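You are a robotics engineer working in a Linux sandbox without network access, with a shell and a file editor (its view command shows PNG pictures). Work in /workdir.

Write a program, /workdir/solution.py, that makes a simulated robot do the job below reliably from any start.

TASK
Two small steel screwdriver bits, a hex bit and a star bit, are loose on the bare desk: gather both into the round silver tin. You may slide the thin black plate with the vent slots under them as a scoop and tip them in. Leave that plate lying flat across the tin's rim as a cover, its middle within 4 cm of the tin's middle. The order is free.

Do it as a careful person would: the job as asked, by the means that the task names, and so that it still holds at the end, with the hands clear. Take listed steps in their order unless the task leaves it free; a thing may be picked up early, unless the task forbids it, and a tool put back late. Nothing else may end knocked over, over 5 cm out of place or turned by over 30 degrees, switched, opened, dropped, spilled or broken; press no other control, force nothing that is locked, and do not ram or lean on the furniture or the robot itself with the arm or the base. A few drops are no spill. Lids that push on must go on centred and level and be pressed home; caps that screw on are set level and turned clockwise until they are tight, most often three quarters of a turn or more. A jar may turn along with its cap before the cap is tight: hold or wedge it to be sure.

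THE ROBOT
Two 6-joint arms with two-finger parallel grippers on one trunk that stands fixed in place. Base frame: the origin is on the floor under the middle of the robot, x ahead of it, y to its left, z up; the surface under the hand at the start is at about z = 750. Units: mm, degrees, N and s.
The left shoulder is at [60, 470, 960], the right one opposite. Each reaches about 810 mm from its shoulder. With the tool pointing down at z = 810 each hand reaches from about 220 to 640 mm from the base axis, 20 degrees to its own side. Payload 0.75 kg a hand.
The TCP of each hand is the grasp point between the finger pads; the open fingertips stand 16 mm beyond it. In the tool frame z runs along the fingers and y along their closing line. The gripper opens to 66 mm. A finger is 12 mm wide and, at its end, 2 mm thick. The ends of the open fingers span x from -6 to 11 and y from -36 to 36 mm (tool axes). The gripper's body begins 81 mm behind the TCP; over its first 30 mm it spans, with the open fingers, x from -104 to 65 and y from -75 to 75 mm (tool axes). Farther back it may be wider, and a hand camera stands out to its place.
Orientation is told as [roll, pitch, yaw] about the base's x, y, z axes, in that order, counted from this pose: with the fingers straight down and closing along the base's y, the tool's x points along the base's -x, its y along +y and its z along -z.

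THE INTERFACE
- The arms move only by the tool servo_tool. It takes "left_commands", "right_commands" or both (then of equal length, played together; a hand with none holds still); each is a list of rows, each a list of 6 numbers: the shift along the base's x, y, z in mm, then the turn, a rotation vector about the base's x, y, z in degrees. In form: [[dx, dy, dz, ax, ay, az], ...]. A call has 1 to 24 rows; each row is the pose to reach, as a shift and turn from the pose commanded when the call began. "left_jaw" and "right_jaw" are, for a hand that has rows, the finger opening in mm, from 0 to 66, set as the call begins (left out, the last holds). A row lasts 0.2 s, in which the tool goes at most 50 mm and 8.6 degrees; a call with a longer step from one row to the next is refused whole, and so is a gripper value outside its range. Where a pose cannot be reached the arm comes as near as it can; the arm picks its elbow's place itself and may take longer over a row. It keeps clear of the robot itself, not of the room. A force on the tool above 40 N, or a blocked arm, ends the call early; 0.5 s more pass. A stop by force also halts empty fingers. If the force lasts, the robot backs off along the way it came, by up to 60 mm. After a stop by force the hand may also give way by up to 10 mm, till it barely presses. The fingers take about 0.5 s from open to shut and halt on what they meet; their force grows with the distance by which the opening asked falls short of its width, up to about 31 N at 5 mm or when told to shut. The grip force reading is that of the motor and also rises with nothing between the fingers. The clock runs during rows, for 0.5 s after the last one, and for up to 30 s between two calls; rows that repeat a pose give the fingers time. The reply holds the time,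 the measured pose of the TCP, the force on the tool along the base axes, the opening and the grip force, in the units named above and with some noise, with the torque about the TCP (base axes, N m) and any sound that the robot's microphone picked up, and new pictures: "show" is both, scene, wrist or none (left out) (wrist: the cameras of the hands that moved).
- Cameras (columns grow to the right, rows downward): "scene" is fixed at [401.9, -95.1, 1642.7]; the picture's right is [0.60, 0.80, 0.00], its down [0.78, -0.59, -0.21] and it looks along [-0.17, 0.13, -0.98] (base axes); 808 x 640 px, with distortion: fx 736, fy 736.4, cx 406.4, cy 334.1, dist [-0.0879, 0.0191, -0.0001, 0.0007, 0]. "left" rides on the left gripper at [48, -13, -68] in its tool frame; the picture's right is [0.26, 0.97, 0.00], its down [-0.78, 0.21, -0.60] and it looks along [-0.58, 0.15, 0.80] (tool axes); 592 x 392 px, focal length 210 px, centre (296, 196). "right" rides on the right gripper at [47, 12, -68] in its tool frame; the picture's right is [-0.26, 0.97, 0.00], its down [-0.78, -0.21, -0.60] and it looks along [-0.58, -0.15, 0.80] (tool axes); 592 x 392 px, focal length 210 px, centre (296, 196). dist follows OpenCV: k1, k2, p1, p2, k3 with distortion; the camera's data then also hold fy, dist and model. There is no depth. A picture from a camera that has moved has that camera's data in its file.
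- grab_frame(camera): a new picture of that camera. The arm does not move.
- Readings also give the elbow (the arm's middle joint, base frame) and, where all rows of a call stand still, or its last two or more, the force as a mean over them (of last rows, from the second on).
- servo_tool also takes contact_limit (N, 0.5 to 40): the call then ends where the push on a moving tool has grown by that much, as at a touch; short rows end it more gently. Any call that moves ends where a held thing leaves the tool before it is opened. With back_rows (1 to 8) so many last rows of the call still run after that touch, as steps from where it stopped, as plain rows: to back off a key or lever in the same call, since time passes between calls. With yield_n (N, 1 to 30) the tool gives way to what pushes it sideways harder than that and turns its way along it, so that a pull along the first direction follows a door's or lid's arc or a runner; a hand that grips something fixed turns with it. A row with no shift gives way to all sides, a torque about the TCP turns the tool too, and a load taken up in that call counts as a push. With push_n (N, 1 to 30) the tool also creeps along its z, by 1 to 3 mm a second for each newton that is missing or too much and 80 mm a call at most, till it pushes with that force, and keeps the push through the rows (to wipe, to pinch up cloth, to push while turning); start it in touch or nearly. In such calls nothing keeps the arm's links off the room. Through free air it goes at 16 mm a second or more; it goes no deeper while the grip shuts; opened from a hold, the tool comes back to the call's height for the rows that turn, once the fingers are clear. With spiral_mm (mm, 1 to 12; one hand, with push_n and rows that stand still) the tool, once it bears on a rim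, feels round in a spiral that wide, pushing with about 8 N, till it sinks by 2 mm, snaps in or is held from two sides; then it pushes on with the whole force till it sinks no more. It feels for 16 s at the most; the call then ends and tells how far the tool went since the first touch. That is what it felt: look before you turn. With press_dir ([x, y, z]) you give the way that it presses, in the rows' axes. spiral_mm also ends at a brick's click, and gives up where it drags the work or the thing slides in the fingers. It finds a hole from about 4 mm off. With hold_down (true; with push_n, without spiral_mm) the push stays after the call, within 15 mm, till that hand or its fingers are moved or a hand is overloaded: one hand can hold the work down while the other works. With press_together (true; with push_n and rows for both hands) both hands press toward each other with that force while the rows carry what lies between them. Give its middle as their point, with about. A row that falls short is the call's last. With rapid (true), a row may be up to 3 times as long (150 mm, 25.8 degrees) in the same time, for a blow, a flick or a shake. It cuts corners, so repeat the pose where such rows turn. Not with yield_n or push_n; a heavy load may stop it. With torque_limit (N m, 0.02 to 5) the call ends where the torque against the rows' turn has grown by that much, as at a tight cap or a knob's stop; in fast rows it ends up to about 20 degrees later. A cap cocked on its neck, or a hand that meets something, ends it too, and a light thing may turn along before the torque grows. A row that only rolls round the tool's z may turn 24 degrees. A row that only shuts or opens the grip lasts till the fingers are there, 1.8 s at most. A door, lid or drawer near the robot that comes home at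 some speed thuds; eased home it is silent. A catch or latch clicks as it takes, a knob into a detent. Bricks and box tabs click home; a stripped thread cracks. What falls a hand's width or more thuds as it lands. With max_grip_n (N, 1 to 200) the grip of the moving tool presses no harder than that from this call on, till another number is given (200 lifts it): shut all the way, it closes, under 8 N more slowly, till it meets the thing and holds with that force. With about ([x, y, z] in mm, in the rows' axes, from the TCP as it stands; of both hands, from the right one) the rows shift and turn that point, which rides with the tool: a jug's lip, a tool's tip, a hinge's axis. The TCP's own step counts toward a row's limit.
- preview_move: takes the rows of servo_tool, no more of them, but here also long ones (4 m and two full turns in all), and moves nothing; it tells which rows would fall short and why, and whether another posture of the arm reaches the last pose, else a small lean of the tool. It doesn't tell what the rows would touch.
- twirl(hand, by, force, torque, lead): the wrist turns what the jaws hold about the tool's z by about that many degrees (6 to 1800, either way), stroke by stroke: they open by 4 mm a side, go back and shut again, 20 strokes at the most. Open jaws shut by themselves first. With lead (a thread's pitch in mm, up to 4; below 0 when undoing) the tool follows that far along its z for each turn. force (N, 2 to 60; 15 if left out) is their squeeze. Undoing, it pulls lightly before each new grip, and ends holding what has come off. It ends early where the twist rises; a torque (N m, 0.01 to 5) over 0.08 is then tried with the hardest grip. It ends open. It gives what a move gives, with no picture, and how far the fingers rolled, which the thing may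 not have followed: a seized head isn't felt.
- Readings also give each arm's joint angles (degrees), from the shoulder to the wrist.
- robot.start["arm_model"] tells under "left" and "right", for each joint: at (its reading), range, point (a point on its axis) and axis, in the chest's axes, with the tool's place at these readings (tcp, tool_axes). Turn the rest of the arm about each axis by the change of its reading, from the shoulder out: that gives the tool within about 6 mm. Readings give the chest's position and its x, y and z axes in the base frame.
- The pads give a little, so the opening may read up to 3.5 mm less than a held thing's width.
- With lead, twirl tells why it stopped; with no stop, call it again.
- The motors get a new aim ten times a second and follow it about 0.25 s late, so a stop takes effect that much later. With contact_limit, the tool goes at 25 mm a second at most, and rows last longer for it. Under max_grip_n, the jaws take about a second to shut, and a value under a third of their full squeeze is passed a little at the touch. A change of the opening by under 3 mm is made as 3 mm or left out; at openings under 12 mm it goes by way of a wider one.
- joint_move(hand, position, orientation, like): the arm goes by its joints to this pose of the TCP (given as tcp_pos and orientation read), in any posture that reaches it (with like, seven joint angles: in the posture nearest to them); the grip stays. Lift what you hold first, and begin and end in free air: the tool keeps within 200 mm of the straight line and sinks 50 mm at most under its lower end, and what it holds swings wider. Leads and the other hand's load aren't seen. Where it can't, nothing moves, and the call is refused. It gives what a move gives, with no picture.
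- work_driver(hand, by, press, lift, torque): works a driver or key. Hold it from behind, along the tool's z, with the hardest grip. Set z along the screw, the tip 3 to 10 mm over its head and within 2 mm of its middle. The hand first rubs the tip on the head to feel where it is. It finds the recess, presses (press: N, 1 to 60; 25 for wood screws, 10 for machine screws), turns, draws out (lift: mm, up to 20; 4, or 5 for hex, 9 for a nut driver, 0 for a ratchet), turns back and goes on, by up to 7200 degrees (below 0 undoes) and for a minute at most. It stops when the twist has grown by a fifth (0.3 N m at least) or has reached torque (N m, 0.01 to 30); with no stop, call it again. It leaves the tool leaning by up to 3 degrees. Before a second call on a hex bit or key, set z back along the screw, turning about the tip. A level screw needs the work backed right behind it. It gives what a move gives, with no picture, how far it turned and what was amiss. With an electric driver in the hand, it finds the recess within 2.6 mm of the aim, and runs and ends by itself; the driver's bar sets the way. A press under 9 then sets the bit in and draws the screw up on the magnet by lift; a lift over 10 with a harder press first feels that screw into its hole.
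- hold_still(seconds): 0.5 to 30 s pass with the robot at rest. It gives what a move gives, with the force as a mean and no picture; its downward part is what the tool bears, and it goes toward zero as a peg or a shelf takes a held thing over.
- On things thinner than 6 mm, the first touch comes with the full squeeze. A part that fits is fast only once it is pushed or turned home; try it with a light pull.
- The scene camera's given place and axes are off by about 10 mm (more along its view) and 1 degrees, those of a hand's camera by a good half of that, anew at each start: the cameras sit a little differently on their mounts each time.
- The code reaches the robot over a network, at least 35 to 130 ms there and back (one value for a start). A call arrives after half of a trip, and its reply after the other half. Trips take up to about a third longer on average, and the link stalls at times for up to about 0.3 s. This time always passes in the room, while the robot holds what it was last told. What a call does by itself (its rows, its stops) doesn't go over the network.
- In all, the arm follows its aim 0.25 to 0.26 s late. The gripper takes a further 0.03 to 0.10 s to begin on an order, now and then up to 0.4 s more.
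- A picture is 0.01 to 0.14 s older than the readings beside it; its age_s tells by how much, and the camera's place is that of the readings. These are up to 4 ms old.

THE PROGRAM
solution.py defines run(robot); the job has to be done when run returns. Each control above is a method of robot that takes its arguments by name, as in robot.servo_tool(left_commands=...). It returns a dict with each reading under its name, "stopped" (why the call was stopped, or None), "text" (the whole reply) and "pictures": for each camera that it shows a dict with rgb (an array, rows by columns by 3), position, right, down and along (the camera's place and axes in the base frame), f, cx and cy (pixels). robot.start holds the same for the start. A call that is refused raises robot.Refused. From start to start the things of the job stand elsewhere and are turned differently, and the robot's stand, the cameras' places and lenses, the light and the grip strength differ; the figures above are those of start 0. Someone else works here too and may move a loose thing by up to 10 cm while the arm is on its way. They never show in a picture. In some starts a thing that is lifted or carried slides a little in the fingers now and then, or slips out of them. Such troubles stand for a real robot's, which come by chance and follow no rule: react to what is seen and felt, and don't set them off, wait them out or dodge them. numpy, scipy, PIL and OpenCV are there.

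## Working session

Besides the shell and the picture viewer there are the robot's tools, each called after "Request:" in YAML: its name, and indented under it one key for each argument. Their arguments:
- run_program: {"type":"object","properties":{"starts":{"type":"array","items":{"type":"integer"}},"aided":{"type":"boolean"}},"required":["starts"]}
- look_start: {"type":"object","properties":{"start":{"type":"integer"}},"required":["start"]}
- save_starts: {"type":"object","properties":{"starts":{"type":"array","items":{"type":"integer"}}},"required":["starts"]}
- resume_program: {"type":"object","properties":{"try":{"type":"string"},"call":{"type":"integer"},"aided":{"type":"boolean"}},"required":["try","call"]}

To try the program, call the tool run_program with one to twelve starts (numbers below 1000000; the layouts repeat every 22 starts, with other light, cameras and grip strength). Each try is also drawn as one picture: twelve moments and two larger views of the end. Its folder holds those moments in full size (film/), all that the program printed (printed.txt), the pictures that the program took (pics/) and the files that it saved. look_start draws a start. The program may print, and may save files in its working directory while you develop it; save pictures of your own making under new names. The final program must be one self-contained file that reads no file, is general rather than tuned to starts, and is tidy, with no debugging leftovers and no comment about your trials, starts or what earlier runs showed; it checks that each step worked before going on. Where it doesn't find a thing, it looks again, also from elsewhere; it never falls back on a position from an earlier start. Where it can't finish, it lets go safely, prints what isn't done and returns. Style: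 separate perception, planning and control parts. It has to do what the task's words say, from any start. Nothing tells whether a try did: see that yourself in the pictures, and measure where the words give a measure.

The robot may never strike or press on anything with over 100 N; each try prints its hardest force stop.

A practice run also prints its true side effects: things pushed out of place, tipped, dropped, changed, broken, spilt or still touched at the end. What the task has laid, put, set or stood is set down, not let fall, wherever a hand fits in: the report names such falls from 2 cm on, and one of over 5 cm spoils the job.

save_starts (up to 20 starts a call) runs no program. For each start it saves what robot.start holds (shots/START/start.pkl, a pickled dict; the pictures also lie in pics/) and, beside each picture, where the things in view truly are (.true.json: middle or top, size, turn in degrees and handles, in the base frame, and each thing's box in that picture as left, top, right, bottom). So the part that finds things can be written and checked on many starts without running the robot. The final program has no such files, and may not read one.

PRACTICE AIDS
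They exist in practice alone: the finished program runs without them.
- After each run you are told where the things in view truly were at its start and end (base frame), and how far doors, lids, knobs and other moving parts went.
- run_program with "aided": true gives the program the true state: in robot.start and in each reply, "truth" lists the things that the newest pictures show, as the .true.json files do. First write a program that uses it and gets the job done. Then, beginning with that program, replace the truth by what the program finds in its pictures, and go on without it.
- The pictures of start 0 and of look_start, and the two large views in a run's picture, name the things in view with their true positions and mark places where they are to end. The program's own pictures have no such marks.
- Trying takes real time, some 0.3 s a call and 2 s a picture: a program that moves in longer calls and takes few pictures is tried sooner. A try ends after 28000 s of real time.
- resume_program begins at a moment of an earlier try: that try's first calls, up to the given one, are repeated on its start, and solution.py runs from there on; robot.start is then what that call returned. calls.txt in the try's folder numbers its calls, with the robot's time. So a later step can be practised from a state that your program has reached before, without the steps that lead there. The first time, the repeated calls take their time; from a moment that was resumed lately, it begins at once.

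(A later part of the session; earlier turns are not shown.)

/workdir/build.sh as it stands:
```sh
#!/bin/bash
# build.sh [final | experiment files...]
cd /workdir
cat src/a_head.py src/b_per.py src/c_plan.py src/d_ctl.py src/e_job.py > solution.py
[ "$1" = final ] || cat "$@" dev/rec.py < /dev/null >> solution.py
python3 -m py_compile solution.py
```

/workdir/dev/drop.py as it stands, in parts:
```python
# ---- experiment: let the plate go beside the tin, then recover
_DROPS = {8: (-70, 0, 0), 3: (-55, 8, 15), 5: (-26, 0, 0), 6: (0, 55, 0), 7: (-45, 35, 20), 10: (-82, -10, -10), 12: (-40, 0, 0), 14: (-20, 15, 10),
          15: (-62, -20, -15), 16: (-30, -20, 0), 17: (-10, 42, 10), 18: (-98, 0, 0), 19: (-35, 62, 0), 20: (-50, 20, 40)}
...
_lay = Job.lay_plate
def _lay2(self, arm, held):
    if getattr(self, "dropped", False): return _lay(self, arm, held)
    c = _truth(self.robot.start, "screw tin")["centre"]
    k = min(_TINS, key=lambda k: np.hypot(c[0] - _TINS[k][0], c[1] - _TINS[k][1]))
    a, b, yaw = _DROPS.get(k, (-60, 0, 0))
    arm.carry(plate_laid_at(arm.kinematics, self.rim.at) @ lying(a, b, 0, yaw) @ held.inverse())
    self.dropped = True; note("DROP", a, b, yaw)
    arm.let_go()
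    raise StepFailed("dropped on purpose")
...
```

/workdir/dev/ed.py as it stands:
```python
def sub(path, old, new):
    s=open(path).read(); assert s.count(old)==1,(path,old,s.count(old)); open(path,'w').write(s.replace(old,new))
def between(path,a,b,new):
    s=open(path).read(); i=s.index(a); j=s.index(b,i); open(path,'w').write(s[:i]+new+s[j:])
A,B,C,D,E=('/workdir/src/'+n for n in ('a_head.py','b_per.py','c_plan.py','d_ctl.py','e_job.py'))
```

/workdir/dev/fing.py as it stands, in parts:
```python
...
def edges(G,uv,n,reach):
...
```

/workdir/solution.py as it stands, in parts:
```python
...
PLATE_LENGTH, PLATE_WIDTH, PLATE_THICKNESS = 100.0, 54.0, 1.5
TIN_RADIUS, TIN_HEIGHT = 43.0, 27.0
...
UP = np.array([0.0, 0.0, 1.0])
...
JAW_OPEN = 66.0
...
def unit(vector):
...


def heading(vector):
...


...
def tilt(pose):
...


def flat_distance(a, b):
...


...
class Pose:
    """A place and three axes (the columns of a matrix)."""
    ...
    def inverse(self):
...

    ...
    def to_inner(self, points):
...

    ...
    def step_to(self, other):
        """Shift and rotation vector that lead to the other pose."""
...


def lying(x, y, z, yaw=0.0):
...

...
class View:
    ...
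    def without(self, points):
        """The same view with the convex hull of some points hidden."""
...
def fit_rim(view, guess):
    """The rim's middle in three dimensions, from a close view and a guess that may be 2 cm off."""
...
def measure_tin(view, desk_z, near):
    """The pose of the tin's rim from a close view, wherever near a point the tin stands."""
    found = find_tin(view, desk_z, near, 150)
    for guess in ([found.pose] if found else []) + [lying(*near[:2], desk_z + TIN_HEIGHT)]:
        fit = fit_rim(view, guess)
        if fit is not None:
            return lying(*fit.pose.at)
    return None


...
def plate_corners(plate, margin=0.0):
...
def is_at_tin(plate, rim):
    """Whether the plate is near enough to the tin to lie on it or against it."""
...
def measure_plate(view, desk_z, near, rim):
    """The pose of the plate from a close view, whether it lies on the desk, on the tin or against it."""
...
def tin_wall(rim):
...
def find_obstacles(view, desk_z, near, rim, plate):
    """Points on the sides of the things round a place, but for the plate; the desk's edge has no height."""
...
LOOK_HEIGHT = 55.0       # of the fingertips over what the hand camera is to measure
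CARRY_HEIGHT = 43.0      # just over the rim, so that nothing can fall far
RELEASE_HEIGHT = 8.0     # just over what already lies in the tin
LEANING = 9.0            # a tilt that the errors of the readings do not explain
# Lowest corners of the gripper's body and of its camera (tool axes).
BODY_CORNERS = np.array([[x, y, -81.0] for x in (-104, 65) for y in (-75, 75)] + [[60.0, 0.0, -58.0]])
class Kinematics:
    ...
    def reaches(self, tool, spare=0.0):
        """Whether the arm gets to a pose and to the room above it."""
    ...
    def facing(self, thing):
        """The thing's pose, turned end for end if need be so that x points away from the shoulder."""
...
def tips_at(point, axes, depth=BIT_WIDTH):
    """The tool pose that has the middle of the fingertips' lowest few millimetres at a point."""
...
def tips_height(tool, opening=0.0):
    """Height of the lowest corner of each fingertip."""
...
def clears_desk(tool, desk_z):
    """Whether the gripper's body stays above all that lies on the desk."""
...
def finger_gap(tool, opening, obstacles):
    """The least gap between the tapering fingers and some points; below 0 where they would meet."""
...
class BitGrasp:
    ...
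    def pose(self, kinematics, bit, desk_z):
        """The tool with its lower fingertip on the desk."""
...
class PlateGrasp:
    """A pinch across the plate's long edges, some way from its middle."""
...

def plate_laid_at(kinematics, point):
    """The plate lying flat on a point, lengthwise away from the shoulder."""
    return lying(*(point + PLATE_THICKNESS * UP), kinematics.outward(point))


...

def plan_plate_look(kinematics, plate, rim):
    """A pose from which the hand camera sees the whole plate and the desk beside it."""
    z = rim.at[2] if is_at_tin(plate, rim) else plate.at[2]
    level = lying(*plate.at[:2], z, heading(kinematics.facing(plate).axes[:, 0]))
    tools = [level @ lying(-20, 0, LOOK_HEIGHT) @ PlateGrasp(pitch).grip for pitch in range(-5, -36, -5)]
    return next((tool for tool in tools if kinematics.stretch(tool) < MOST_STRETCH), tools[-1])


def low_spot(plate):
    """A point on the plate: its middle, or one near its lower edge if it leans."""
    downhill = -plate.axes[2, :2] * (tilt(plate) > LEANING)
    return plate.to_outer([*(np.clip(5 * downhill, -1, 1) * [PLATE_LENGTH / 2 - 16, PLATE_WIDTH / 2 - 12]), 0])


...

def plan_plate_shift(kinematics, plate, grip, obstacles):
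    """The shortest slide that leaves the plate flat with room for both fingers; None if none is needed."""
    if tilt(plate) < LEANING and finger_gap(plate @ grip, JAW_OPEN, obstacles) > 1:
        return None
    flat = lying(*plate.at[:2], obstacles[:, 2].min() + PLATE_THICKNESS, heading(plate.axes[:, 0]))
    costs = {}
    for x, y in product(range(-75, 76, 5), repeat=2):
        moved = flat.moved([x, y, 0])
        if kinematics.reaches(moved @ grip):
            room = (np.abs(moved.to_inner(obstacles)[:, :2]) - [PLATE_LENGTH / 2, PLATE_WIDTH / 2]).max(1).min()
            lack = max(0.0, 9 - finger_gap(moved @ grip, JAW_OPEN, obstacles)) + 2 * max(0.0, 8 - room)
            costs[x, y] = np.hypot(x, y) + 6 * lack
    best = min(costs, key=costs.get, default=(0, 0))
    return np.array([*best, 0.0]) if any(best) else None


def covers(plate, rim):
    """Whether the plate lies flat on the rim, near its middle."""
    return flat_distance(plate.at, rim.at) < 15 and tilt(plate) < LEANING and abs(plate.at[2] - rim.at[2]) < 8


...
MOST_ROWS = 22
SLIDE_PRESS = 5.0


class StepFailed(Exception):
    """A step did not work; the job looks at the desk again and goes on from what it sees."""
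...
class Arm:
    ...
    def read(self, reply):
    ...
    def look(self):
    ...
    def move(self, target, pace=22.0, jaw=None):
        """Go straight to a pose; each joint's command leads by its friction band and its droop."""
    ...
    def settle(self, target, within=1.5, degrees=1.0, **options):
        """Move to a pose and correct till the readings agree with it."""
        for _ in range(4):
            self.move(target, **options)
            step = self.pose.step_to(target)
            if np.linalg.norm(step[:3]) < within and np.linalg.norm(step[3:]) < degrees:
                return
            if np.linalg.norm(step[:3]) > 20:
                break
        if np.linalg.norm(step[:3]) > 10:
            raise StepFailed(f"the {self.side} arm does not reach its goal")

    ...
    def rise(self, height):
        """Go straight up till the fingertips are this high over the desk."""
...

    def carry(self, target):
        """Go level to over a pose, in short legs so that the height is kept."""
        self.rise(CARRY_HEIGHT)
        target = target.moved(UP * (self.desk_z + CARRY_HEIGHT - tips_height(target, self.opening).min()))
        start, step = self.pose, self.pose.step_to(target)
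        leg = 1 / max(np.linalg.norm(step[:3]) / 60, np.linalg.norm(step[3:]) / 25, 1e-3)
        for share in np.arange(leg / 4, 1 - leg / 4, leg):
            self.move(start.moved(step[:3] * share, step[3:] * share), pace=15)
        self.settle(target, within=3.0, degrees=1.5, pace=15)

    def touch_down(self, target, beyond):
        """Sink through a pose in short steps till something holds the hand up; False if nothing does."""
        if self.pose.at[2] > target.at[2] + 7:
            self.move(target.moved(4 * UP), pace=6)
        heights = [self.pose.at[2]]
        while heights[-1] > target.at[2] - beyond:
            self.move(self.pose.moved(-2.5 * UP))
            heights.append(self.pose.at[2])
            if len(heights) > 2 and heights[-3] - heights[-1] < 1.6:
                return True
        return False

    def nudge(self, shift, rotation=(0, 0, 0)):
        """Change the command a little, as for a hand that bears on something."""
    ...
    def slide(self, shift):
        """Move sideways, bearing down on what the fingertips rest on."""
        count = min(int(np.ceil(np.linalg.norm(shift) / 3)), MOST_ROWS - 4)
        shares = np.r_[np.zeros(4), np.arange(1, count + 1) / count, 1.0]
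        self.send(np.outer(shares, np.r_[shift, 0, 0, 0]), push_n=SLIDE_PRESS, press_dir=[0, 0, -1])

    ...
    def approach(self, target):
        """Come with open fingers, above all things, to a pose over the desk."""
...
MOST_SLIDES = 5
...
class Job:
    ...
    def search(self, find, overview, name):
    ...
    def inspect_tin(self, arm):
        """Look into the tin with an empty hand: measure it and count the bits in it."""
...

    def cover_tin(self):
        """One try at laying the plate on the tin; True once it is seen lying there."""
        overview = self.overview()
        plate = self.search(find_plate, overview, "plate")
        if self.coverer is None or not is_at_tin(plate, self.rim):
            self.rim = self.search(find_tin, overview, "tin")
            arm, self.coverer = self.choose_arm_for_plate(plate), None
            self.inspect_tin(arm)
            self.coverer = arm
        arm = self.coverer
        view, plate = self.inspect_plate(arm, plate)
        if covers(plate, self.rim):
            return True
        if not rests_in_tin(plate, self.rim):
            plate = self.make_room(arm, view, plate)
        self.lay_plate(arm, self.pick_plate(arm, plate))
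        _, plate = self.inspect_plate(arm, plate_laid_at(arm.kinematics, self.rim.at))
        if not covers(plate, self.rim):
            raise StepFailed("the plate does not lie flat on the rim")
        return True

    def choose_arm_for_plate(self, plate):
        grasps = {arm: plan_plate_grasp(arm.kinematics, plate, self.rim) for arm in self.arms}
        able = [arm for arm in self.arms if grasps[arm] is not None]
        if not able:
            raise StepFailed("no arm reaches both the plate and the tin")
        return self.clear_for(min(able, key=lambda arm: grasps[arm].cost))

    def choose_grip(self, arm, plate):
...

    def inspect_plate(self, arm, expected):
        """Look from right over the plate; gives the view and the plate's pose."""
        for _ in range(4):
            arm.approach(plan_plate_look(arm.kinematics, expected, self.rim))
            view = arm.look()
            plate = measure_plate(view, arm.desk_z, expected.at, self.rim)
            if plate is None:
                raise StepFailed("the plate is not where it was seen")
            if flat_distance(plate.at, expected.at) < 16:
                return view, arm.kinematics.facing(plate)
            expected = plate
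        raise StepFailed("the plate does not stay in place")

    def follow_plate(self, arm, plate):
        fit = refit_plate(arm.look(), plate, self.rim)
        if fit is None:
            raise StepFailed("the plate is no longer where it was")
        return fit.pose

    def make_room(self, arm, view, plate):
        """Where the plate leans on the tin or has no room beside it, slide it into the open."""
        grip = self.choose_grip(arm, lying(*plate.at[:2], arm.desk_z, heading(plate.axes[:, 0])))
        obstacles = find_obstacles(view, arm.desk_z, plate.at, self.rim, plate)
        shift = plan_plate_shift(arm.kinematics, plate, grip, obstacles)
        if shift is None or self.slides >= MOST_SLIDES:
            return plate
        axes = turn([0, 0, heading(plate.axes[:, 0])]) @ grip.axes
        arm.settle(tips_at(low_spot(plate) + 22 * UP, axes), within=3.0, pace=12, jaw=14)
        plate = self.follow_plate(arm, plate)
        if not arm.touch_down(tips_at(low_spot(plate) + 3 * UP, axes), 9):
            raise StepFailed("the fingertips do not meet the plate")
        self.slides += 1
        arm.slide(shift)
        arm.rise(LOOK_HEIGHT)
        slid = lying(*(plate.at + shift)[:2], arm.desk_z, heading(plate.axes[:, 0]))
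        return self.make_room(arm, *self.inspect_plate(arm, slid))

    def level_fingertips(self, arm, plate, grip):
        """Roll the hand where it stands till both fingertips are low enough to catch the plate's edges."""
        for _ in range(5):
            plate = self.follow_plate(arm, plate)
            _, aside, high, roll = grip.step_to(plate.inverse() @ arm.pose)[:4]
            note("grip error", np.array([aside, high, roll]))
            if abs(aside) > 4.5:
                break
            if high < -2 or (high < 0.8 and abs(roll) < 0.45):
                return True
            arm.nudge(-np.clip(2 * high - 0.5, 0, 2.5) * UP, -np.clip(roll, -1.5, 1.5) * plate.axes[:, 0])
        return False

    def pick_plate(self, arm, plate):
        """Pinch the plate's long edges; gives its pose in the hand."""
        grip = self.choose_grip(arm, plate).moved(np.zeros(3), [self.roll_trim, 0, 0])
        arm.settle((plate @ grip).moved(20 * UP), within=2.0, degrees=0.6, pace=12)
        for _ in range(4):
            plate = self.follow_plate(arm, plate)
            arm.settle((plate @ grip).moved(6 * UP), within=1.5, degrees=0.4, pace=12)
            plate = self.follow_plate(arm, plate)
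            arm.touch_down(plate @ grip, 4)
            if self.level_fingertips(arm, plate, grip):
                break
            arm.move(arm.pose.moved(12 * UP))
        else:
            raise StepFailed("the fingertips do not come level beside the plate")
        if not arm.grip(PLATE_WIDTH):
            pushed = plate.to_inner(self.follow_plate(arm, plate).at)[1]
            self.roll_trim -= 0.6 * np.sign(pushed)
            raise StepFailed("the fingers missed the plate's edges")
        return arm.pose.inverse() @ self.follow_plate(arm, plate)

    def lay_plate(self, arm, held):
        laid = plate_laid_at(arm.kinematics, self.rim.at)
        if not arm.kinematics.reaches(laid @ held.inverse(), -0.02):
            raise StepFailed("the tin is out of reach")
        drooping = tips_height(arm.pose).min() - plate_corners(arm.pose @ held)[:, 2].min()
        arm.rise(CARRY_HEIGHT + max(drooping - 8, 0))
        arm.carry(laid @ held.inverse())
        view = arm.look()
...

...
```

View /tmp/m.png

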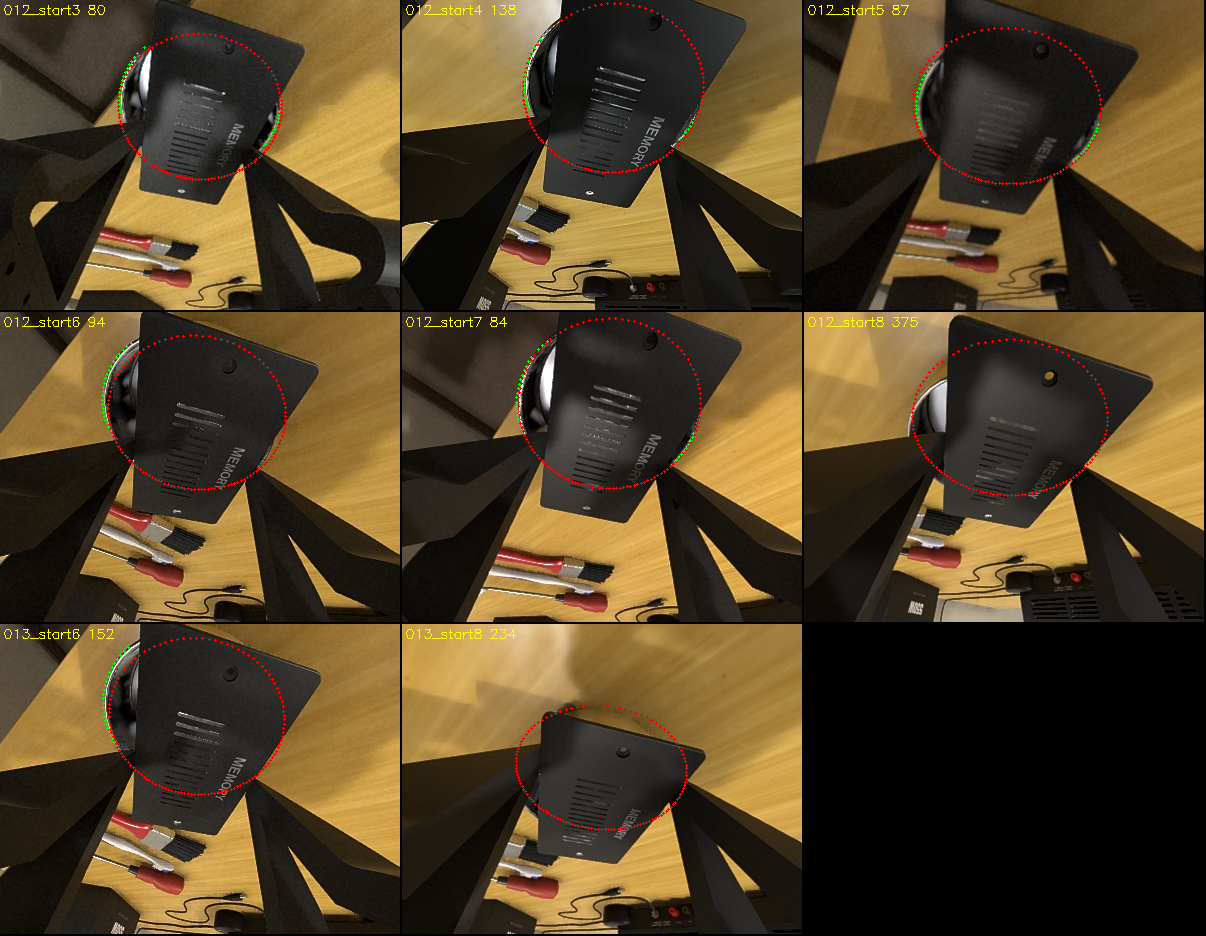

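```bash
cd /workdir; cat > /tmp/e.py <<'EOF'
exec(open('dev/ed.py').read())
between(C,'def plate_laid_at(','def plan_plate_look(',
'''def plan_laying(kinematics, plate, rim):
    """The plate on the rim, lengthwise to the way it comes, so that if dropped it slides back that way."""
    outward = kinematics.outward(rim.at)
    way = heading(plate.axes[:, 0] if flat_distance(plate.at, rim.at) < TIN_RADIUS else rim.at - plate.at)
    return lying(*(rim.at + PLATE_THICKNESS * UP), outward + np.clip((way - outward + 90) % 180 - 90, -40, 40))


def is_propped(plate, rim):
    """Whether the tin holds the plate off the desk."""
    return is_at_tin(plate, rim) and plate.at[2] > rim.at[2] - 0.7 * TIN_HEIGHT


def plan_plate_grasp(kinematics, plate, rim):
    """The grasp nearest to upright and central that reaches both the plate and the tin, or None."""
    plate, laid, usable = kinematics.facing(plate), plan_laying(kinematics, plate, rim), []
    for grasp in (PlateGrasp(*way) for way in product(range(5, -41, -5), range(-30, 31, 10))):
        tools = plate @ grasp.grip, laid @ grasp.grip
        if all(kinematics.reaches(tool) and clears_desk(tool, rim.at[2] - TIN_HEIGHT) for tool in tools):
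            grasp.cost = (0.2 * abs(grasp.pitch + 10) + 0.4 * abs(grasp.along)
                          + 2.0 * (not all(kinematics.reaches(tool, 0.02) for tool in tools)))
            if is_propped(plate, rim):
                grasp.cost += 2.0 * max(0.0, 4 - finger_gap(tools[0].moved(-4 * UP), JAW_OPEN, tin_wall(rim)))
            usable.append(grasp)
    return min(usable, key=lambda grasp: grasp.cost, default=None)


''')
between(C,'def low_spot(','def covers(',
'''def plan_plate_shift(kinematics, plate, grip, obstacles):
    """The shortest slide that leaves room for both fingers beside the plate; None if none is needed."""
    flat = lying(*plate.at[:2], obstacles[:, 2].min() + PLATE_THICKNESS, heading(plate.axes[:, 0]))
    if finger_gap(flat @ grip, JAW_OPEN, obstacles) > 0:
        return None
    costs = {}
    for x, y in product(range(-75, 76, 5), repeat=2):
        moved = flat.moved([x, y, 0])
        if kinematics.reaches(moved @ grip):
            room = (np.abs(moved.to_inner(obstacles)[:, :2]) - [PLATE_LENGTH / 2, PLATE_WIDTH / 2]).max(1).min()
            lack = max(0.0, 7 - finger_gap(moved @ grip, JAW_OPEN, obstacles)) + 2 * max(0.0, 8 - room)
            costs[x, y] = np.hypot(x, y) + 6 * lack
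    best = min(costs, key=costs.get, default=(0, 0))
    return np.array([*best, 0.0]) if any(best) else None


''')
sub(C,'''    return flat_distance(plate.at, rim.at) < 15 and tilt(plate) < LEANING and abs(plate.at[2] - rim.at[2]) < 8''',
'''    return flat_distance(plate.at, rim.at) < 26 and tilt(plate) < 13 and abs(plate.at[2] - rim.at[2]) < 10''')
sub(C,'LEANING = 9.0            # a tilt that the errors of the readings do not explain\n','')
sub(D,'''            if np.linalg.norm(step[:3]) > 20:''','''            if np.linalg.norm(step[:3]) > 30:''')
sub(D,'''        count = min(int(np.ceil(np.linalg.norm(shift) / 3)), MOST_ROWS - 4)
''','''        shift = shift + SLIDE_LAG * unit(shift)
        count = min(int(np.ceil(np.linalg.norm(shift) / 3)), MOST_ROWS - 4)
''')
sub(D,'SLIDE_PRESS = 5.0\n','SLIDE_PRESS, SLIDE_LAG = 5.0, 8.0\n')
between(E,'    def cover_tin(','    def choose_arm_for_plate(',
'''    def cover_tin(self):
        """One try at laying the plate on the tin; True once it is seen lying there."""
        overview = self.overview()
        plate = self.search(find_plate, overview, "plate")
        if self.coverer is None or not is_at_tin(plate, self.rim):
            self.rim = self.search(find_tin, overview, "tin")
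            arm, self.coverer = self.choose_arm_for_plate(plate), None
            self.inspect_tin(arm)
            self.coverer = arm
        arm = self.coverer
        view, plate = self.inspect_plate(arm, plate)
        if covers(plate, self.rim):
            return True
        if not is_propped(plate, self.rim):
            plate = self.make_room(arm, view, plate)
        laid = plan_laying(arm.kinematics, plate, self.rim)
        self.lay_plate(arm, self.pick_plate(arm, plate), laid)
        _, plate = self.inspect_plate(arm, laid)
        if not covers(plate, self.rim):
            raise StepFailed("the plate does not lie flat on the rim")
        return True

''')
between(E,'    def inspect_plate(','    def follow_plate(',
'''    def inspect_plate(self, arm, expected):
        """Look from right over the plate; gives the view and the plate's pose. A tin under it is measured too."""
        for _ in range(4):
            arm.approach(plan_plate_look(arm.kinematics, expected, self.rim))
            view = arm.look()
            plate = measure_plate(view, arm.desk_z, expected.at, self.rim)
            if plate is None:
                raise StepFailed("the plate is not where it was seen")
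            if flat_distance(plate.at, expected.at) < 16:
                fit = is_at_tin(plate, self.rim) and fit_rim(view.without(plate_corners(plate, 1)), self.rim)
                if fit and fit.matched.sum() >= 36:
                    self.rim = lying(*fit.pose.at)
                return view, arm.kinematics.facing(plate)
            expected = plate
        raise StepFailed("the plate does not stay in place")

''')
between(E,'    def make_room(','    def level_fingertips(',
'''    def make_room(self, arm, view, plate):
        """Where a finger has no room beside the plate, slide the plate into the open."""
        grip = self.choose_grip(arm, plate)
        shift = plan_plate_shift(arm.kinematics, plate, grip,
                                 find_obstacles(view, arm.desk_z, plate.at, self.rim, plate))
        if shift is None or self.slides >= MOST_SLIDES:
            return plate
        self.slides += 1
        on_plate = tips_at(plate.at, plate.axes @ grip.axes)
        arm.settle(on_plate.moved(20 * UP), within=3.0, pace=12, jaw=14)
        if not arm.touch_down(on_plate.moved(4 * UP), 14):
            raise StepFailed("the fingertips do not meet the plate")
        arm.slide(shift)
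        arm.rise(LOOK_HEIGHT)
        return self.make_room(arm, *self.inspect_plate(arm, plate.moved(shift)))

''')
sub(E,'''            if high < -2 or (high < 0.8 and abs(roll) < 0.45):
                return True
''','''            if high + abs(roll) / 2 < -2 or (high < 0.8 and abs(roll) < 0.45):
                return plate
''')
sub(E,'''-np.clip(roll, -1.5, 1.5) * plate.axes[:, 0])
        return False
''','''-np.clip(roll, -1.5, 1.5) * plate.axes[:, 0])
        return None
''')
sub(E,'''        """Roll the hand where it stands till both fingertips are low enough to catch the plate's edges."""''',
'''        """Roll the hand till both fingertips can catch the plate's edges; gives the plate's pose, or None."""''')
sub(E,'''            arm.touch_down(plate @ grip, 4)
            if self.level_fingertips(arm, plate, grip):
                break
''','''            if arm.touch_down(plate @ grip, 4):
                arm.nudge(2.5 * UP)
            between_fingers = self.level_fingertips(arm, plate, grip)
            if between_fingers is not None:
                break
''')
sub(E,'''        if not arm.grip(PLATE_WIDTH):
            pushed''','''        x, _, z = arm.pose.to_inner(between_fingers.at)
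        if not arm.grip(PLATE_WIDTH):
            pushed''')
sub(E,'''        return arm.pose.inverse() @ self.follow_plate(arm, plate)
''','''        return Pose(np.array([x, 0.0, z]), grip.axes.T)
''')
sub(E,'''    def lay_plate(self, arm, held):
        laid = plate_laid_at(arm.kinematics, self.rim.at)
''','''    def lay_plate(self, arm, held, laid):
''')
sub(E,'''        if fit is not None:
            held = arm.pose.inverse() @ fit.pose
''','''        if fit is not None and fit.share > 0.75:
            held = arm.pose.inverse() @ fit.pose
''')
between(D,'    def carry(','    def touch_down(',
'''    def carry(self, target):
        """Go level to over a pose, turning early and in short legs so that the height is kept."""
        self.rise(CARRY_HEIGHT)
        target = target.moved(UP * (self.desk_z + CARRY_HEIGHT - tips_height(target, self.opening).min()))
        start, step = self.pose, self.pose.step_to(target)
        leg = 1 / max(np.linalg.norm(step[:3]) / 60, np.linalg.norm(step[3:]) / 15, 1e-3)
        for share in np.arange(leg / 4, 1 - leg / 4, leg):
            self.move(start.moved(step[:3] * share, step[3:] * min(2 * share, 1)), pace=15)
        self.settle(target, within=3.0, degrees=1.5, pace=15)

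''')
sub('dev/drop.py','def _lay2(self, arm, held):\n    if getattr(self, "dropped", False): return _lay(self, arm, held)','def _lay2(self, arm, held, laid):\n    if getattr(self, "dropped", False): return _lay(self, arm, held, laid)')
sub('dev/drop.py','plate_laid_at(arm.kinematics, self.rim.at) @','laid @')
sub('dev/drop.py','3: (-55, 8, 15)','3: (-55, 0, 0)')
sub('dev/drop.py','7: (-45, 35, 20)','7: (-38, 0, 0)')
EOF
python3 /tmp/e.py; ./build.sh dev/drop.py; grep -n "LEANING\|plate_laid_at\|low_spot\|rests_in_tin" solution.py
```

```text
(no output)
```

Request:
run_program:
  starts: [3,5,7,12,14]
  aided: true

```text
start 3: the program ran to its end; ended at 270 s after 115 calls; force stops 0; side effects: none; picture: runs/014_start3/film.png
truly, at the start (base frame, mm): hex bit middle [446.0, -140.0, 752.0], turned -90.0 degrees; screw tin middle [338.0, -22.0, 764.0], turned 91.0 degrees; star bit middle [416.0, 50.0, 752.0], turned -90.0 degrees; memory cover middle [350.0, 130.0, 751.0], turned -90.0 degrees; stickered netbook right touchpad button middle [459.0, 181.0, 775.0], slid to -0.0 (shut 0.0, open 1.0); rubber pad middle [326.0, 6.0, 753.0], turned 176.0 degrees; stickered netbook left touchpad button middle [452.0, 221.0, 775.0], slid to -0.0 (shut 0.0, open 1.0); stickered netbook lid middle [548.0, 218.0, 782.0], turned to -0.0 degrees (shut 0.0, open 115.0); stickered netbook top cover middle [543.0, 217.0, 765.0], turned -80.0 degrees; stickered netbook middle [555.0, 219.0, 762.0], turned -80.0 degrees; plain netbook right touchpad button middle [304.0, 393.0, 775.0], slid to -0.0 (shut 0.0, open 1.0); dusting brush middle [418.0, -231.0, 756.0], turned 23.0 degrees; toothbrush middle [442.0, -283.0, 756.0], turned 21.0 degrees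; plain netbook left touchpad button middle [285.0, 428.0, 775.0], slid to -0.0 (shut 0.0, open 1.0); plain netbook top cover middle [365.0, 449.0, 765.0], turned -61.0 degrees; plain netbook middle [370.0, 452.0, 761.0], turned -61.0 degrees
truly, at the end (base frame, mm): hex bit middle [446.0, -140.0, 752.0], turned -90.0 degrees; screw tin middle [338.0, -22.0, 764.0], turned 91.0 degrees; star bit middle [416.0, 50.0, 752.0], turned -90.0 degrees; memory cover middle [345.0, 43.0, 770.0], turned -90.0 degrees; plain netbook left touchpad button middle [285.0, 428.0, 775.0], slid to -0.0 (shut 0.0, open 1.0); plain netbook right touchpad button middle [304.0, 393.0, 775.0], slid to -0.0 (shut 0.0, open 1.0); plain netbook top cover middle [365.0, 449.0, 765.0], turned -61.0 degrees; plain netbook middle [370.0, 452.0, 761.0], turned -61.0 degrees; spare netbook keyboard middle [385.0, -530.0, 752.0], turned -86.0 degrees; plain netbook power button middle [478.0, 389.0, 776.0], slid to -0.0 (shut 0.0, open 1.0); toothbrush middle [442.0, -283.0, 756.0], turned 21.0 degrees; plain netbook lid middle [498.0, 522.0, 843.0], turned to 134.3 degrees (shut 0.0, open 115.0); stickered netbook left touchpad button middle [452.0, 221.0, 775.0], slid to -0.0 (shut 0.0, open 1.0); dusting brush middle [418.0, -231.0, 756.0], turned 23.0 degrees; stickered netbook right touchpad button middle [459.0, 181.0, 775.0], slid to -0.0 (shut 0.0, open 1.0); long flat screwdriver middle [484.0, -316.0, 763.0], turned 30.0 degrees
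truly, parts that move: stickered netbook right touchpad button slides from 0 (shut) to 1 (open) mm: -0 at the start, -0 to -0 on the way, -0 at the end; stickered netbook left touchpad button slides from 0 (shut) to 1 (open) mm: -0 at the start, -0 to -0 on the way, -0 at the end; stickered netbook lid turns from 0 (shut) to 115 (open) degrees: -0 at the start, -0 to -0 on the way, -0 at the end; plain netbook right touchpad button slides from 0 (shut) to 1 (open) mm: -0 at the start, -0 to -0 on the way, -0 at the end; plain netbook left touchpad button slides from 0 (shut) to 1 (open) mm: -0 at the start, -0 to -0 on the way, -0 at the end; plain netbook lid turns from 0 (shut) to 115 (open) degrees: 134.3 at the start, 134.3 to 134.3 on the way, 134.3 at the end; plain netbook power button slides from 0 (shut) to 1 (open) mm: -0 at the start, -0 to -0 on the way, -0 at the end
Trying again: dropped on purpose.
Trying again: the plate is not where it was seen.
Trying again: the plate is not where it was seen.
Trying again: the plate is not where it was seen.
Trying again: the plate is not where it was seen.
Trying again: the plate is not where it was seen.
Trying again: the plate is not where it was seen.
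Trying again: the plate is not where it was seen.
Trying again: the plate is not where it was seen.
Trying again: the plate is not where it was seen.
Trying again: the plate is not where it was seen.
Trying again: the plate is not where it was seen.
Not done: the plate does not cover the tin.

start 5: the program ran to its end; ended at 101 s after 71 calls; force stops 0; side effects: none; picture: runs/014_start5/film.png
truly, at the start (base frame, mm): hex bit middle [446.0, -140.0, 752.0], turned -90.0 degrees; screw tin middle [377.0, -37.0, 764.0], turned -5.0 degrees; star bit middle [416.0, 50.0, 752.0], turned -90.0 degrees; memory cover middle [350.0, 130.0, 751.0], turned -90.0 degrees; stickered netbook left touchpad button middle [452.0, 221.0, 775.0], slid to -0.0 (shut 0.0, open 1.0); stickered netbook right touchpad button middle [459.0, 181.0, 775.0], slid to -0.0 (shut 0.0, open 1.0); stickered netbook lid middle [548.0, 218.0, 782.0], turned to -0.0 degrees (shut 0.0, open 115.0); stickered netbook top cover middle [543.0, 217.0, 765.0], turned -80.0 degrees; dusting brush middle [418.0, -231.0, 756.0], turned 23.0 degrees; stickered netbook middle [555.0, 219.0, 762.0], turned -80.0 degrees; toothbrush middle [442.0, -283.0, 756.0], turned 21.0 degrees; rubber pad middle [406.0, -28.0, 753.0], turned 81.0 degrees; plain netbook right touchpad button middle [304.0, 393.0, 775.0], slid to -0.0 (shut 0.0, open 1.0); long flat screwdriver middle [484.0, -316.0, 763.0], turned 30.0 degrees; plain netbook top cover middle [365.0, 449.0, 765.0], turned -61.0 degrees; plain netbook left touchpad button middle [285.0, 428.0, 775.0], slid to -0.0 (shut 0.0, open 1.0)
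truly, at the end (base frame, mm): hex bit middle [446.0, -140.0, 752.0], turned -90.0 degrees; screw tin middle [378.0, -38.0, 764.0], turned -4.0 degrees; star bit middle [416.0, 50.0, 752.0], turned -90.0 degrees; memory cover middle [376.0, -37.0, 778.0], turned -80.0 degrees; plain netbook right touchpad button middle [304.0, 393.0, 775.0], slid to -0.0 (shut 0.0, open 1.0); plain netbook top cover middle [365.0, 449.0, 765.0], turned -61.0 degrees; plain netbook middle [370.0, 452.0, 761.0], turned -61.0 degrees; spare netbook keyboard middle [385.0, -530.0, 752.0], turned -86.0 degrees; plain netbook power button middle [478.0, 389.0, 776.0], slid to -0.0 (shut 0.0, open 1.0); plain netbook lid middle [498.0, 522.0, 843.0], turned to 134.3 degrees (shut 0.0, open 115.0); toothbrush middle [442.0, -283.0, 756.0], turned 21.0 degrees; stickered netbook left touchpad button middle [452.0, 221.0, 775.0], slid to -0.0 (shut 0.0, open 1.0); dusting brush middle [418.0, -231.0, 756.0], turned 23.0 degrees; stickered netbook right touchpad button middle [459.0, 181.0, 775.0], slid to -0.0 (shut 0.0, open 1.0); long flat screwdriver middle [484.0, -316.0, 763.0], turned 30.0 degrees; stickered netbook lid middle [548.0, 218.0, 782.0], turned to -0.0 degrees (shut 0.0, open 115.0)
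truly, parts that move: stickered netbook left touchpad button slides from 0 (shut) to 1 (open) mm: -0 at the start, -0 to -0 on the way, -0 at the end; stickered netbook right touchpad button slides from 0 (shut) to 1 (open) mm: -0 at the start, -0 to -0 on the way, -0 at the end; stickered netbook lid turns from 0 (shut) to 115 (open) degrees: -0 at the start, -0 to -0 on the way, -0 at the end; plain netbook right touchpad button slides from 0 (shut) to 1 (open) mm: -0 at the start, -0 to -0 on the way, -0 at the end; plain netbook left touchpad button slides from 0 (shut) to 1 (open) mm: -0 at the start, -0 to -0 on the way, -0 at the end; plain netbook lid turns from 0 (shut) to 115 (open) degrees: 134.3 at the start, 134.3 to 134.3 on the way, 134.3 at the end; plain netbook power button slides from 0 (shut) to 1 (open) mm: -0 at the start, -0 to -0 on the way, -0 at the end; power supply switch turns from -12 (shut) to 12 (open) degrees: -12 at the start, -12 to -12 on the way, -12 at the end
Trying again: dropped on purpose.

start 7: the program ran to its end; ended at 85 s after 63 calls; force stops 0; side effects: none; picture: runs/014_start7/film.png
truly, at the start (base frame, mm): hex bit middle [446.0, -140.0, 752.0], turned -90.0 degrees; screw tin middle [341.0, -27.0, 764.0], turned -24.0 degrees; star bit middle [416.0, 50.0, 752.0], turned -90.0 degrees; memory cover middle [350.0, 130.0, 751.0], turned -90.0 degrees; stickered netbook right touchpad button middle [459.0, 181.0, 775.0], slid to -0.0 (shut 0.0, open 1.0); stickered netbook left touchpad button middle [452.0, 221.0, 775.0], slid to -0.0 (shut 0.0, open 1.0); rubber pad middle [371.0, -28.0, 753.0], turned 61.0 degrees; dusting brush middle [418.0, -231.0, 756.0], turned 23.0 degrees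; stickered netbook lid middle [548.0, 218.0, 782.0], turned to -0.0 degrees (shut 0.0, open 115.0); stickered netbook top cover middle [543.0, 217.0, 765.0], turned -80.0 degrees; stickered netbook middle [555.0, 219.0, 762.0], turned -80.0 degrees; toothbrush middle [442.0, -283.0, 756.0], turned 21.0 degrees; plain netbook right touchpad button middle [304.0, 393.0, 775.0], slid to -0.0 (shut 0.0, open 1.0); long flat screwdriver middle [484.0, -316.0, 763.0], turned 30.0 degrees; plain netbook power button middle [478.0, 389.0, 776.0], slid to -0.0 (shut 0.0, open 1.0); plain netbook left touchpad button middle [285.0, 428.0, 775.0], slid to -0.0 (shut 0.0, open 1.0)
truly, at the end (base frame, mm): hex bit middle [446.0, -140.0, 752.0], turned -90.0 degrees; screw tin middle [344.0, -23.0, 764.0], turned -28.0 degrees; star bit middle [416.0, 50.0, 752.0], turned -90.0 degrees; memory cover middle [348.0, -28.0, 778.0], turned -96.0 degrees; plain netbook left touchpad button middle [285.0, 428.0, 775.0], slid to -0.0 (shut 0.0, open 1.0); plain netbook right touchpad button middle [304.0, 393.0, 775.0], slid to -0.0 (shut 0.0, open 1.0); plain netbook top cover middle [365.0, 449.0, 765.0], turned -61.0 degrees; plain netbook middle [370.0, 452.0, 761.0], turned -61.0 degrees; spare netbook keyboard middle [385.0, -530.0, 752.0], turned -86.0 degrees; plain netbook lid middle [498.0, 522.0, 843.0], turned to 134.3 degrees (shut 0.0, open 115.0); plain netbook power button middle [478.0, 389.0, 776.0], slid to -0.0 (shut 0.0, open 1.0); toothbrush middle [442.0, -283.0, 756.0], turned 21.0 degrees; dusting brush middle [418.0, -231.0, 756.0], turned 23.0 degrees; long flat screwdriver middle [484.0, -316.0, 763.0], turned 30.0 degrees; stickered netbook lid middle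 [548.0, 218.0, 782.0], turned to -0.0 degrees (shut 0.0, open 115.0); stickered netbook top cover middle [543.0, 217.0, 765.0], turned -80.0 degrees
truly, parts that move: stickered netbook right touchpad button slides from 0 (shut) to 1 (open) mm: -0 at the start, -0 to -0 on the way, -0 at the end; stickered netbook left touchpad button slides from 0 (shut) to 1 (open) mm: -0 at the start, -0 to -0 on the way, -0 at the end; stickered netbook lid turns from 0 (shut) to 115 (open) degrees: -0 at the start, -0 to -0 on the way, -0 at the end; plain netbook right touchpad button slides from 0 (shut) to 1 (open) mm: -0 at the start, -0 to -0 on the way, -0 at the end; plain netbook power button slides from 0 (shut) to 1 (open) mm: -0 at the start, -0 to -0 on the way, -0 at the end; plain netbook left touchpad button slides from 0 (shut) to 1 (open) mm: -0 at the start, -0 to -0 on the way, -0 at the end; plain netbook lid turns from 0 (shut) to 115 (open) degrees: 134.3 at the start, 134.3 to 134.3 on the way, 134.3 at the end
Trying again: dropped on purpose.

start 12: the program ran to its end; ended at 211 s after 102 calls; force stops 0; side effects: none; picture: runs/014_start12/film.png
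truly, at the start (base frame, mm): hex bit middle [446.0, -140.0, 752.0], turned -90.0 degrees; screw tin middle [398.0, -23.0, 764.0], turned -127.0 degrees; star bit middle [416.0, 50.0, 752.0], turned -90.0 degrees; memory cover middle [350.0, 130.0, 751.0], turned -90.0 degrees; dusting brush middle [418.0, -231.0, 756.0], turned 23.0 degrees; toothbrush middle [442.0, -283.0, 756.0], turned 21.0 degrees; stickered netbook right touchpad button middle [459.0, 181.0, 775.0], slid to -0.0 (shut 0.0, open 1.0); stickered netbook left touchpad button middle [452.0, 221.0, 775.0], slid to -0.0 (shut 0.0, open 1.0); long flat screwdriver middle [484.0, -316.0, 763.0], turned 30.0 degrees; stickered netbook lid middle [548.0, 218.0, 782.0], turned to -0.0 degrees (shut 0.0, open 115.0); stickered netbook top cover middle [543.0, 217.0, 765.0], turned -80.0 degrees; plain netbook right touchpad button middle [304.0, 393.0, 775.0], slid to -0.0 (shut 0.0, open 1.0); stickered netbook middle [555.0, 219.0, 762.0], turned -80.0 degrees; charging plug middle [636.0, -210.0, 756.0], turned 8.0 degrees; plain netbook left touchpad button middle [285.0, 428.0, 775.0], slid to -0.0 (shut 0.0, open 1.0)
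truly, at the end (base frame, mm): hex bit middle [446.0, -140.0, 752.0], turned -90.0 degrees; screw tin middle [398.0, -23.0, 764.0], turned -127.0 degrees; star bit middle [416.0, 50.0, 752.0], turned -90.0 degrees; memory cover middle [387.0, 16.0, 778.0], turned -77.0 degrees; plain netbook left touchpad button middle [285.0, 428.0, 775.0], slid to -0.0 (shut 0.0, open 1.0); plain netbook right touchpad button middle [304.0, 393.0, 775.0], slid to -0.0 (shut 0.0, open 1.0); plain netbook top cover middle [365.0, 449.0, 765.0], turned -61.0 degrees; plain netbook middle [370.0, 452.0, 761.0], turned -61.0 degrees; spare netbook keyboard middle [385.0, -530.0, 752.0], turned -86.0 degrees; plain netbook lid middle [498.0, 522.0, 843.0], turned to 134.3 degrees (shut 0.0, open 115.0); plain netbook power button middle [478.0, 389.0, 776.0], slid to -0.0 (shut 0.0, open 1.0); toothbrush middle [442.0, -283.0, 756.0], turned 21.0 degrees; dusting brush middle [418.0, -231.0, 756.0], turned 23.0 degrees; long flat screwdriver middle [484.0, -316.0, 763.0], turned 30.0 degrees; stickered netbook lid middle [548.0, 218.0, 782.0], turned to -0.0 degrees (shut 0.0, open 115.0); stickered netbook top cover middle [543.0, 217.0, 765.0], turned -80.0 degrees
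truly, parts that move: stickered netbook right touchpad button slides from 0 (shut) to 1 (open) mm: -0 at the start, -0 to -0 on the way, -0 at the end; stickered netbook left touchpad button slides from 0 (shut) to 1 (open) mm: -0 at the start, -0 to -0 on the way, -0 at the end; stickered netbook lid turns from 0 (shut) to 115 (open) degrees: -0 at the start, -0 to -0 on the way, -0 at the end; plain netbook right touchpad button slides from 0 (shut) to 1 (open) mm: -0 at the start, -0 to -0 on the way, -0 at the end; plain netbook left touchpad button slides from 0 (shut) to 1 (open) mm: -0 at the start, -0 to -0 on the way, -0 at the end; plain netbook power button slides from 0 (shut) to 1 (open) mm: -0 at the start, -0 to -0 on the way, -0 at the end; plain netbook lid turns from 0 (shut) to 115 (open) degrees: 134.3 at the start, 134.3 to 134.3 on the way, 134.3 at the end
Trying again: dropped on purpose.
Trying again: the plate is not where it was seen.
Trying again: the plate is not where it was seen.
Trying again: the plate is not where it was seen.
Trying again: the plate is not where it was seen.
Trying again: the plate is not where it was seen.
Trying again: the plate is not where it was seen.
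Trying again: the plate is not where it was seen.
Trying again: the plate is not where it was seen.
Trying again: the plate is not where it was seen.
Trying again: the plate is not where it was seen.
Trying again: the plate is not where it was seen.
Not done: the plate does not cover the tin.

start 14: the program ran to its end; ended at 105 s after 71 calls; force stops 0; side effects: none; picture: runs/014_start14/film.png
truly, at the start (base frame, mm): hex bit middle [496.0, -90.0, 752.0], turned -90.0 degrees; screw tin middle [392.0, -41.0, 764.0], turned -167.0 degrees; star bit middle [466.0, 100.0, 752.0], turned -90.0 degrees; memory cover middle [400.0, 180.0, 751.0], turned -90.0 degrees; rubber pad middle [367.0, -58.0, 753.0], turned -82.0 degrees; stickered netbook right touchpad button middle [509.0, 232.0, 775.0], slid to -0.0 (shut 0.0, open 1.0); stickered netbook left touchpad button middle [502.0, 271.0, 775.0], slid to -0.0 (shut 0.0, open 1.0); dusting brush middle [468.0, -181.0, 756.0], turned 23.0 degrees; toothbrush middle [492.0, -233.0, 756.0], turned 21.0 degrees; stickered netbook lid middle [598.0, 268.0, 782.0], turned to -0.0 degrees (shut 0.0, open 115.0); stickered netbook top cover middle [593.0, 267.0, 765.0], turned -80.0 degrees; plain netbook right touchpad button middle [354.0, 443.0, 775.0], slid to -0.0 (shut 0.0, open 1.0); stickered netbook middle [605.0, 269.0, 762.0], turned -80.0 degrees; long flat screwdriver middle [534.0, -266.0, 763.0], turned 30.0 degrees; plain netbook left touchpad button middle [335.0, 478.0, 775.0], slid to -0.0 (shut 0.0, open 1.0); plain netbook top cover middle [415.0, 499.0, 765.0], turned -61.0 degrees
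truly, at the end (base frame, mm): hex bit middle [496.0, -90.0, 752.0], turned -90.0 degrees; screw tin middle [392.0, -41.0, 764.0], turned -167.0 degrees; star bit middle [466.0, 100.0, 752.0], turned -90.0 degrees; memory cover middle [407.0, -24.0, 778.0], turned -88.0 degrees; plain netbook right touchpad button middle [354.0, 443.0, 775.0], slid to -0.0 (shut 0.0, open 1.0); plain netbook left touchpad button middle [335.0, 478.0, 775.0], slid to -0.0 (shut 0.0, open 1.0); plain netbook top cover middle [415.0, 499.0, 765.0], turned -61.0 degrees; plain netbook middle [420.0, 502.0, 761.0], turned -61.0 degrees; spare netbook keyboard middle [435.0, -480.0, 752.0], turned -86.0 degrees; stickered netbook left touchpad button middle [502.0, 271.0, 775.0], slid to -0.0 (shut 0.0, open 1.0); plain netbook power button middle [528.0, 440.0, 776.0], slid to -0.0 (shut 0.0, open 1.0); toothbrush middle [492.0, -233.0, 756.0], turned 21.0 degrees; stickered netbook right touchpad button middle [509.0, 232.0, 775.0], slid to -0.0 (shut 0.0, open 1.0); plain netbook lid middle [548.0, 572.0, 843.0], turned to 134.3 degrees (shut 0.0, open 115.0); dusting brush middle [468.0, -181.0, 756.0], turned 23.0 degrees; rubber pad middle [367.0, -58.0, 753.0], turned -82.0 degrees
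truly, parts that move: stickered netbook right touchpad button slides from 0 (shut) to 1 (open) mm: -0 at the start, -0 to -0 on the way, -0 at the end; stickered netbook left touchpad button slides from 0 (shut) to 1 (open) mm: -0 at the start, -0 to -0 on the way, -0 at the end; stickered netbook lid turns from 0 (shut) to 115 (open) degrees: -0 at the start, -0 to -0 on the way, -0 at the end; plain netbook right touchpad button slides from 0 (shut) to 1 (open) mm: -0 at the start, -0 to -0 on the way, -0 at the end; plain netbook left touchpad button slides from 0 (shut) to 1 (open) mm: -0 at the start, -0 to -0 on the way, -0 at the end; plain netbook lid turns from 0 (shut) to 115 (open) degrees: 134.3 at the start, 134.3 to 134.3 on the way, 134.3 at the end; plain netbook power button slides from 0 (shut) to 1 (open) mm: -0 at the start, -0 to -0 on the way, -0 at the end; power supply switch turns from -12 (shut) to 12 (open) degrees: -12 at the start, -12 to -12 on the way, -12 at the end
Trying again: the left arm was stopped: stopped in row 3 (left hand): the held thing left the tool; the commanded pose is now the measured one.
Trying again: dropped on purpose.
```

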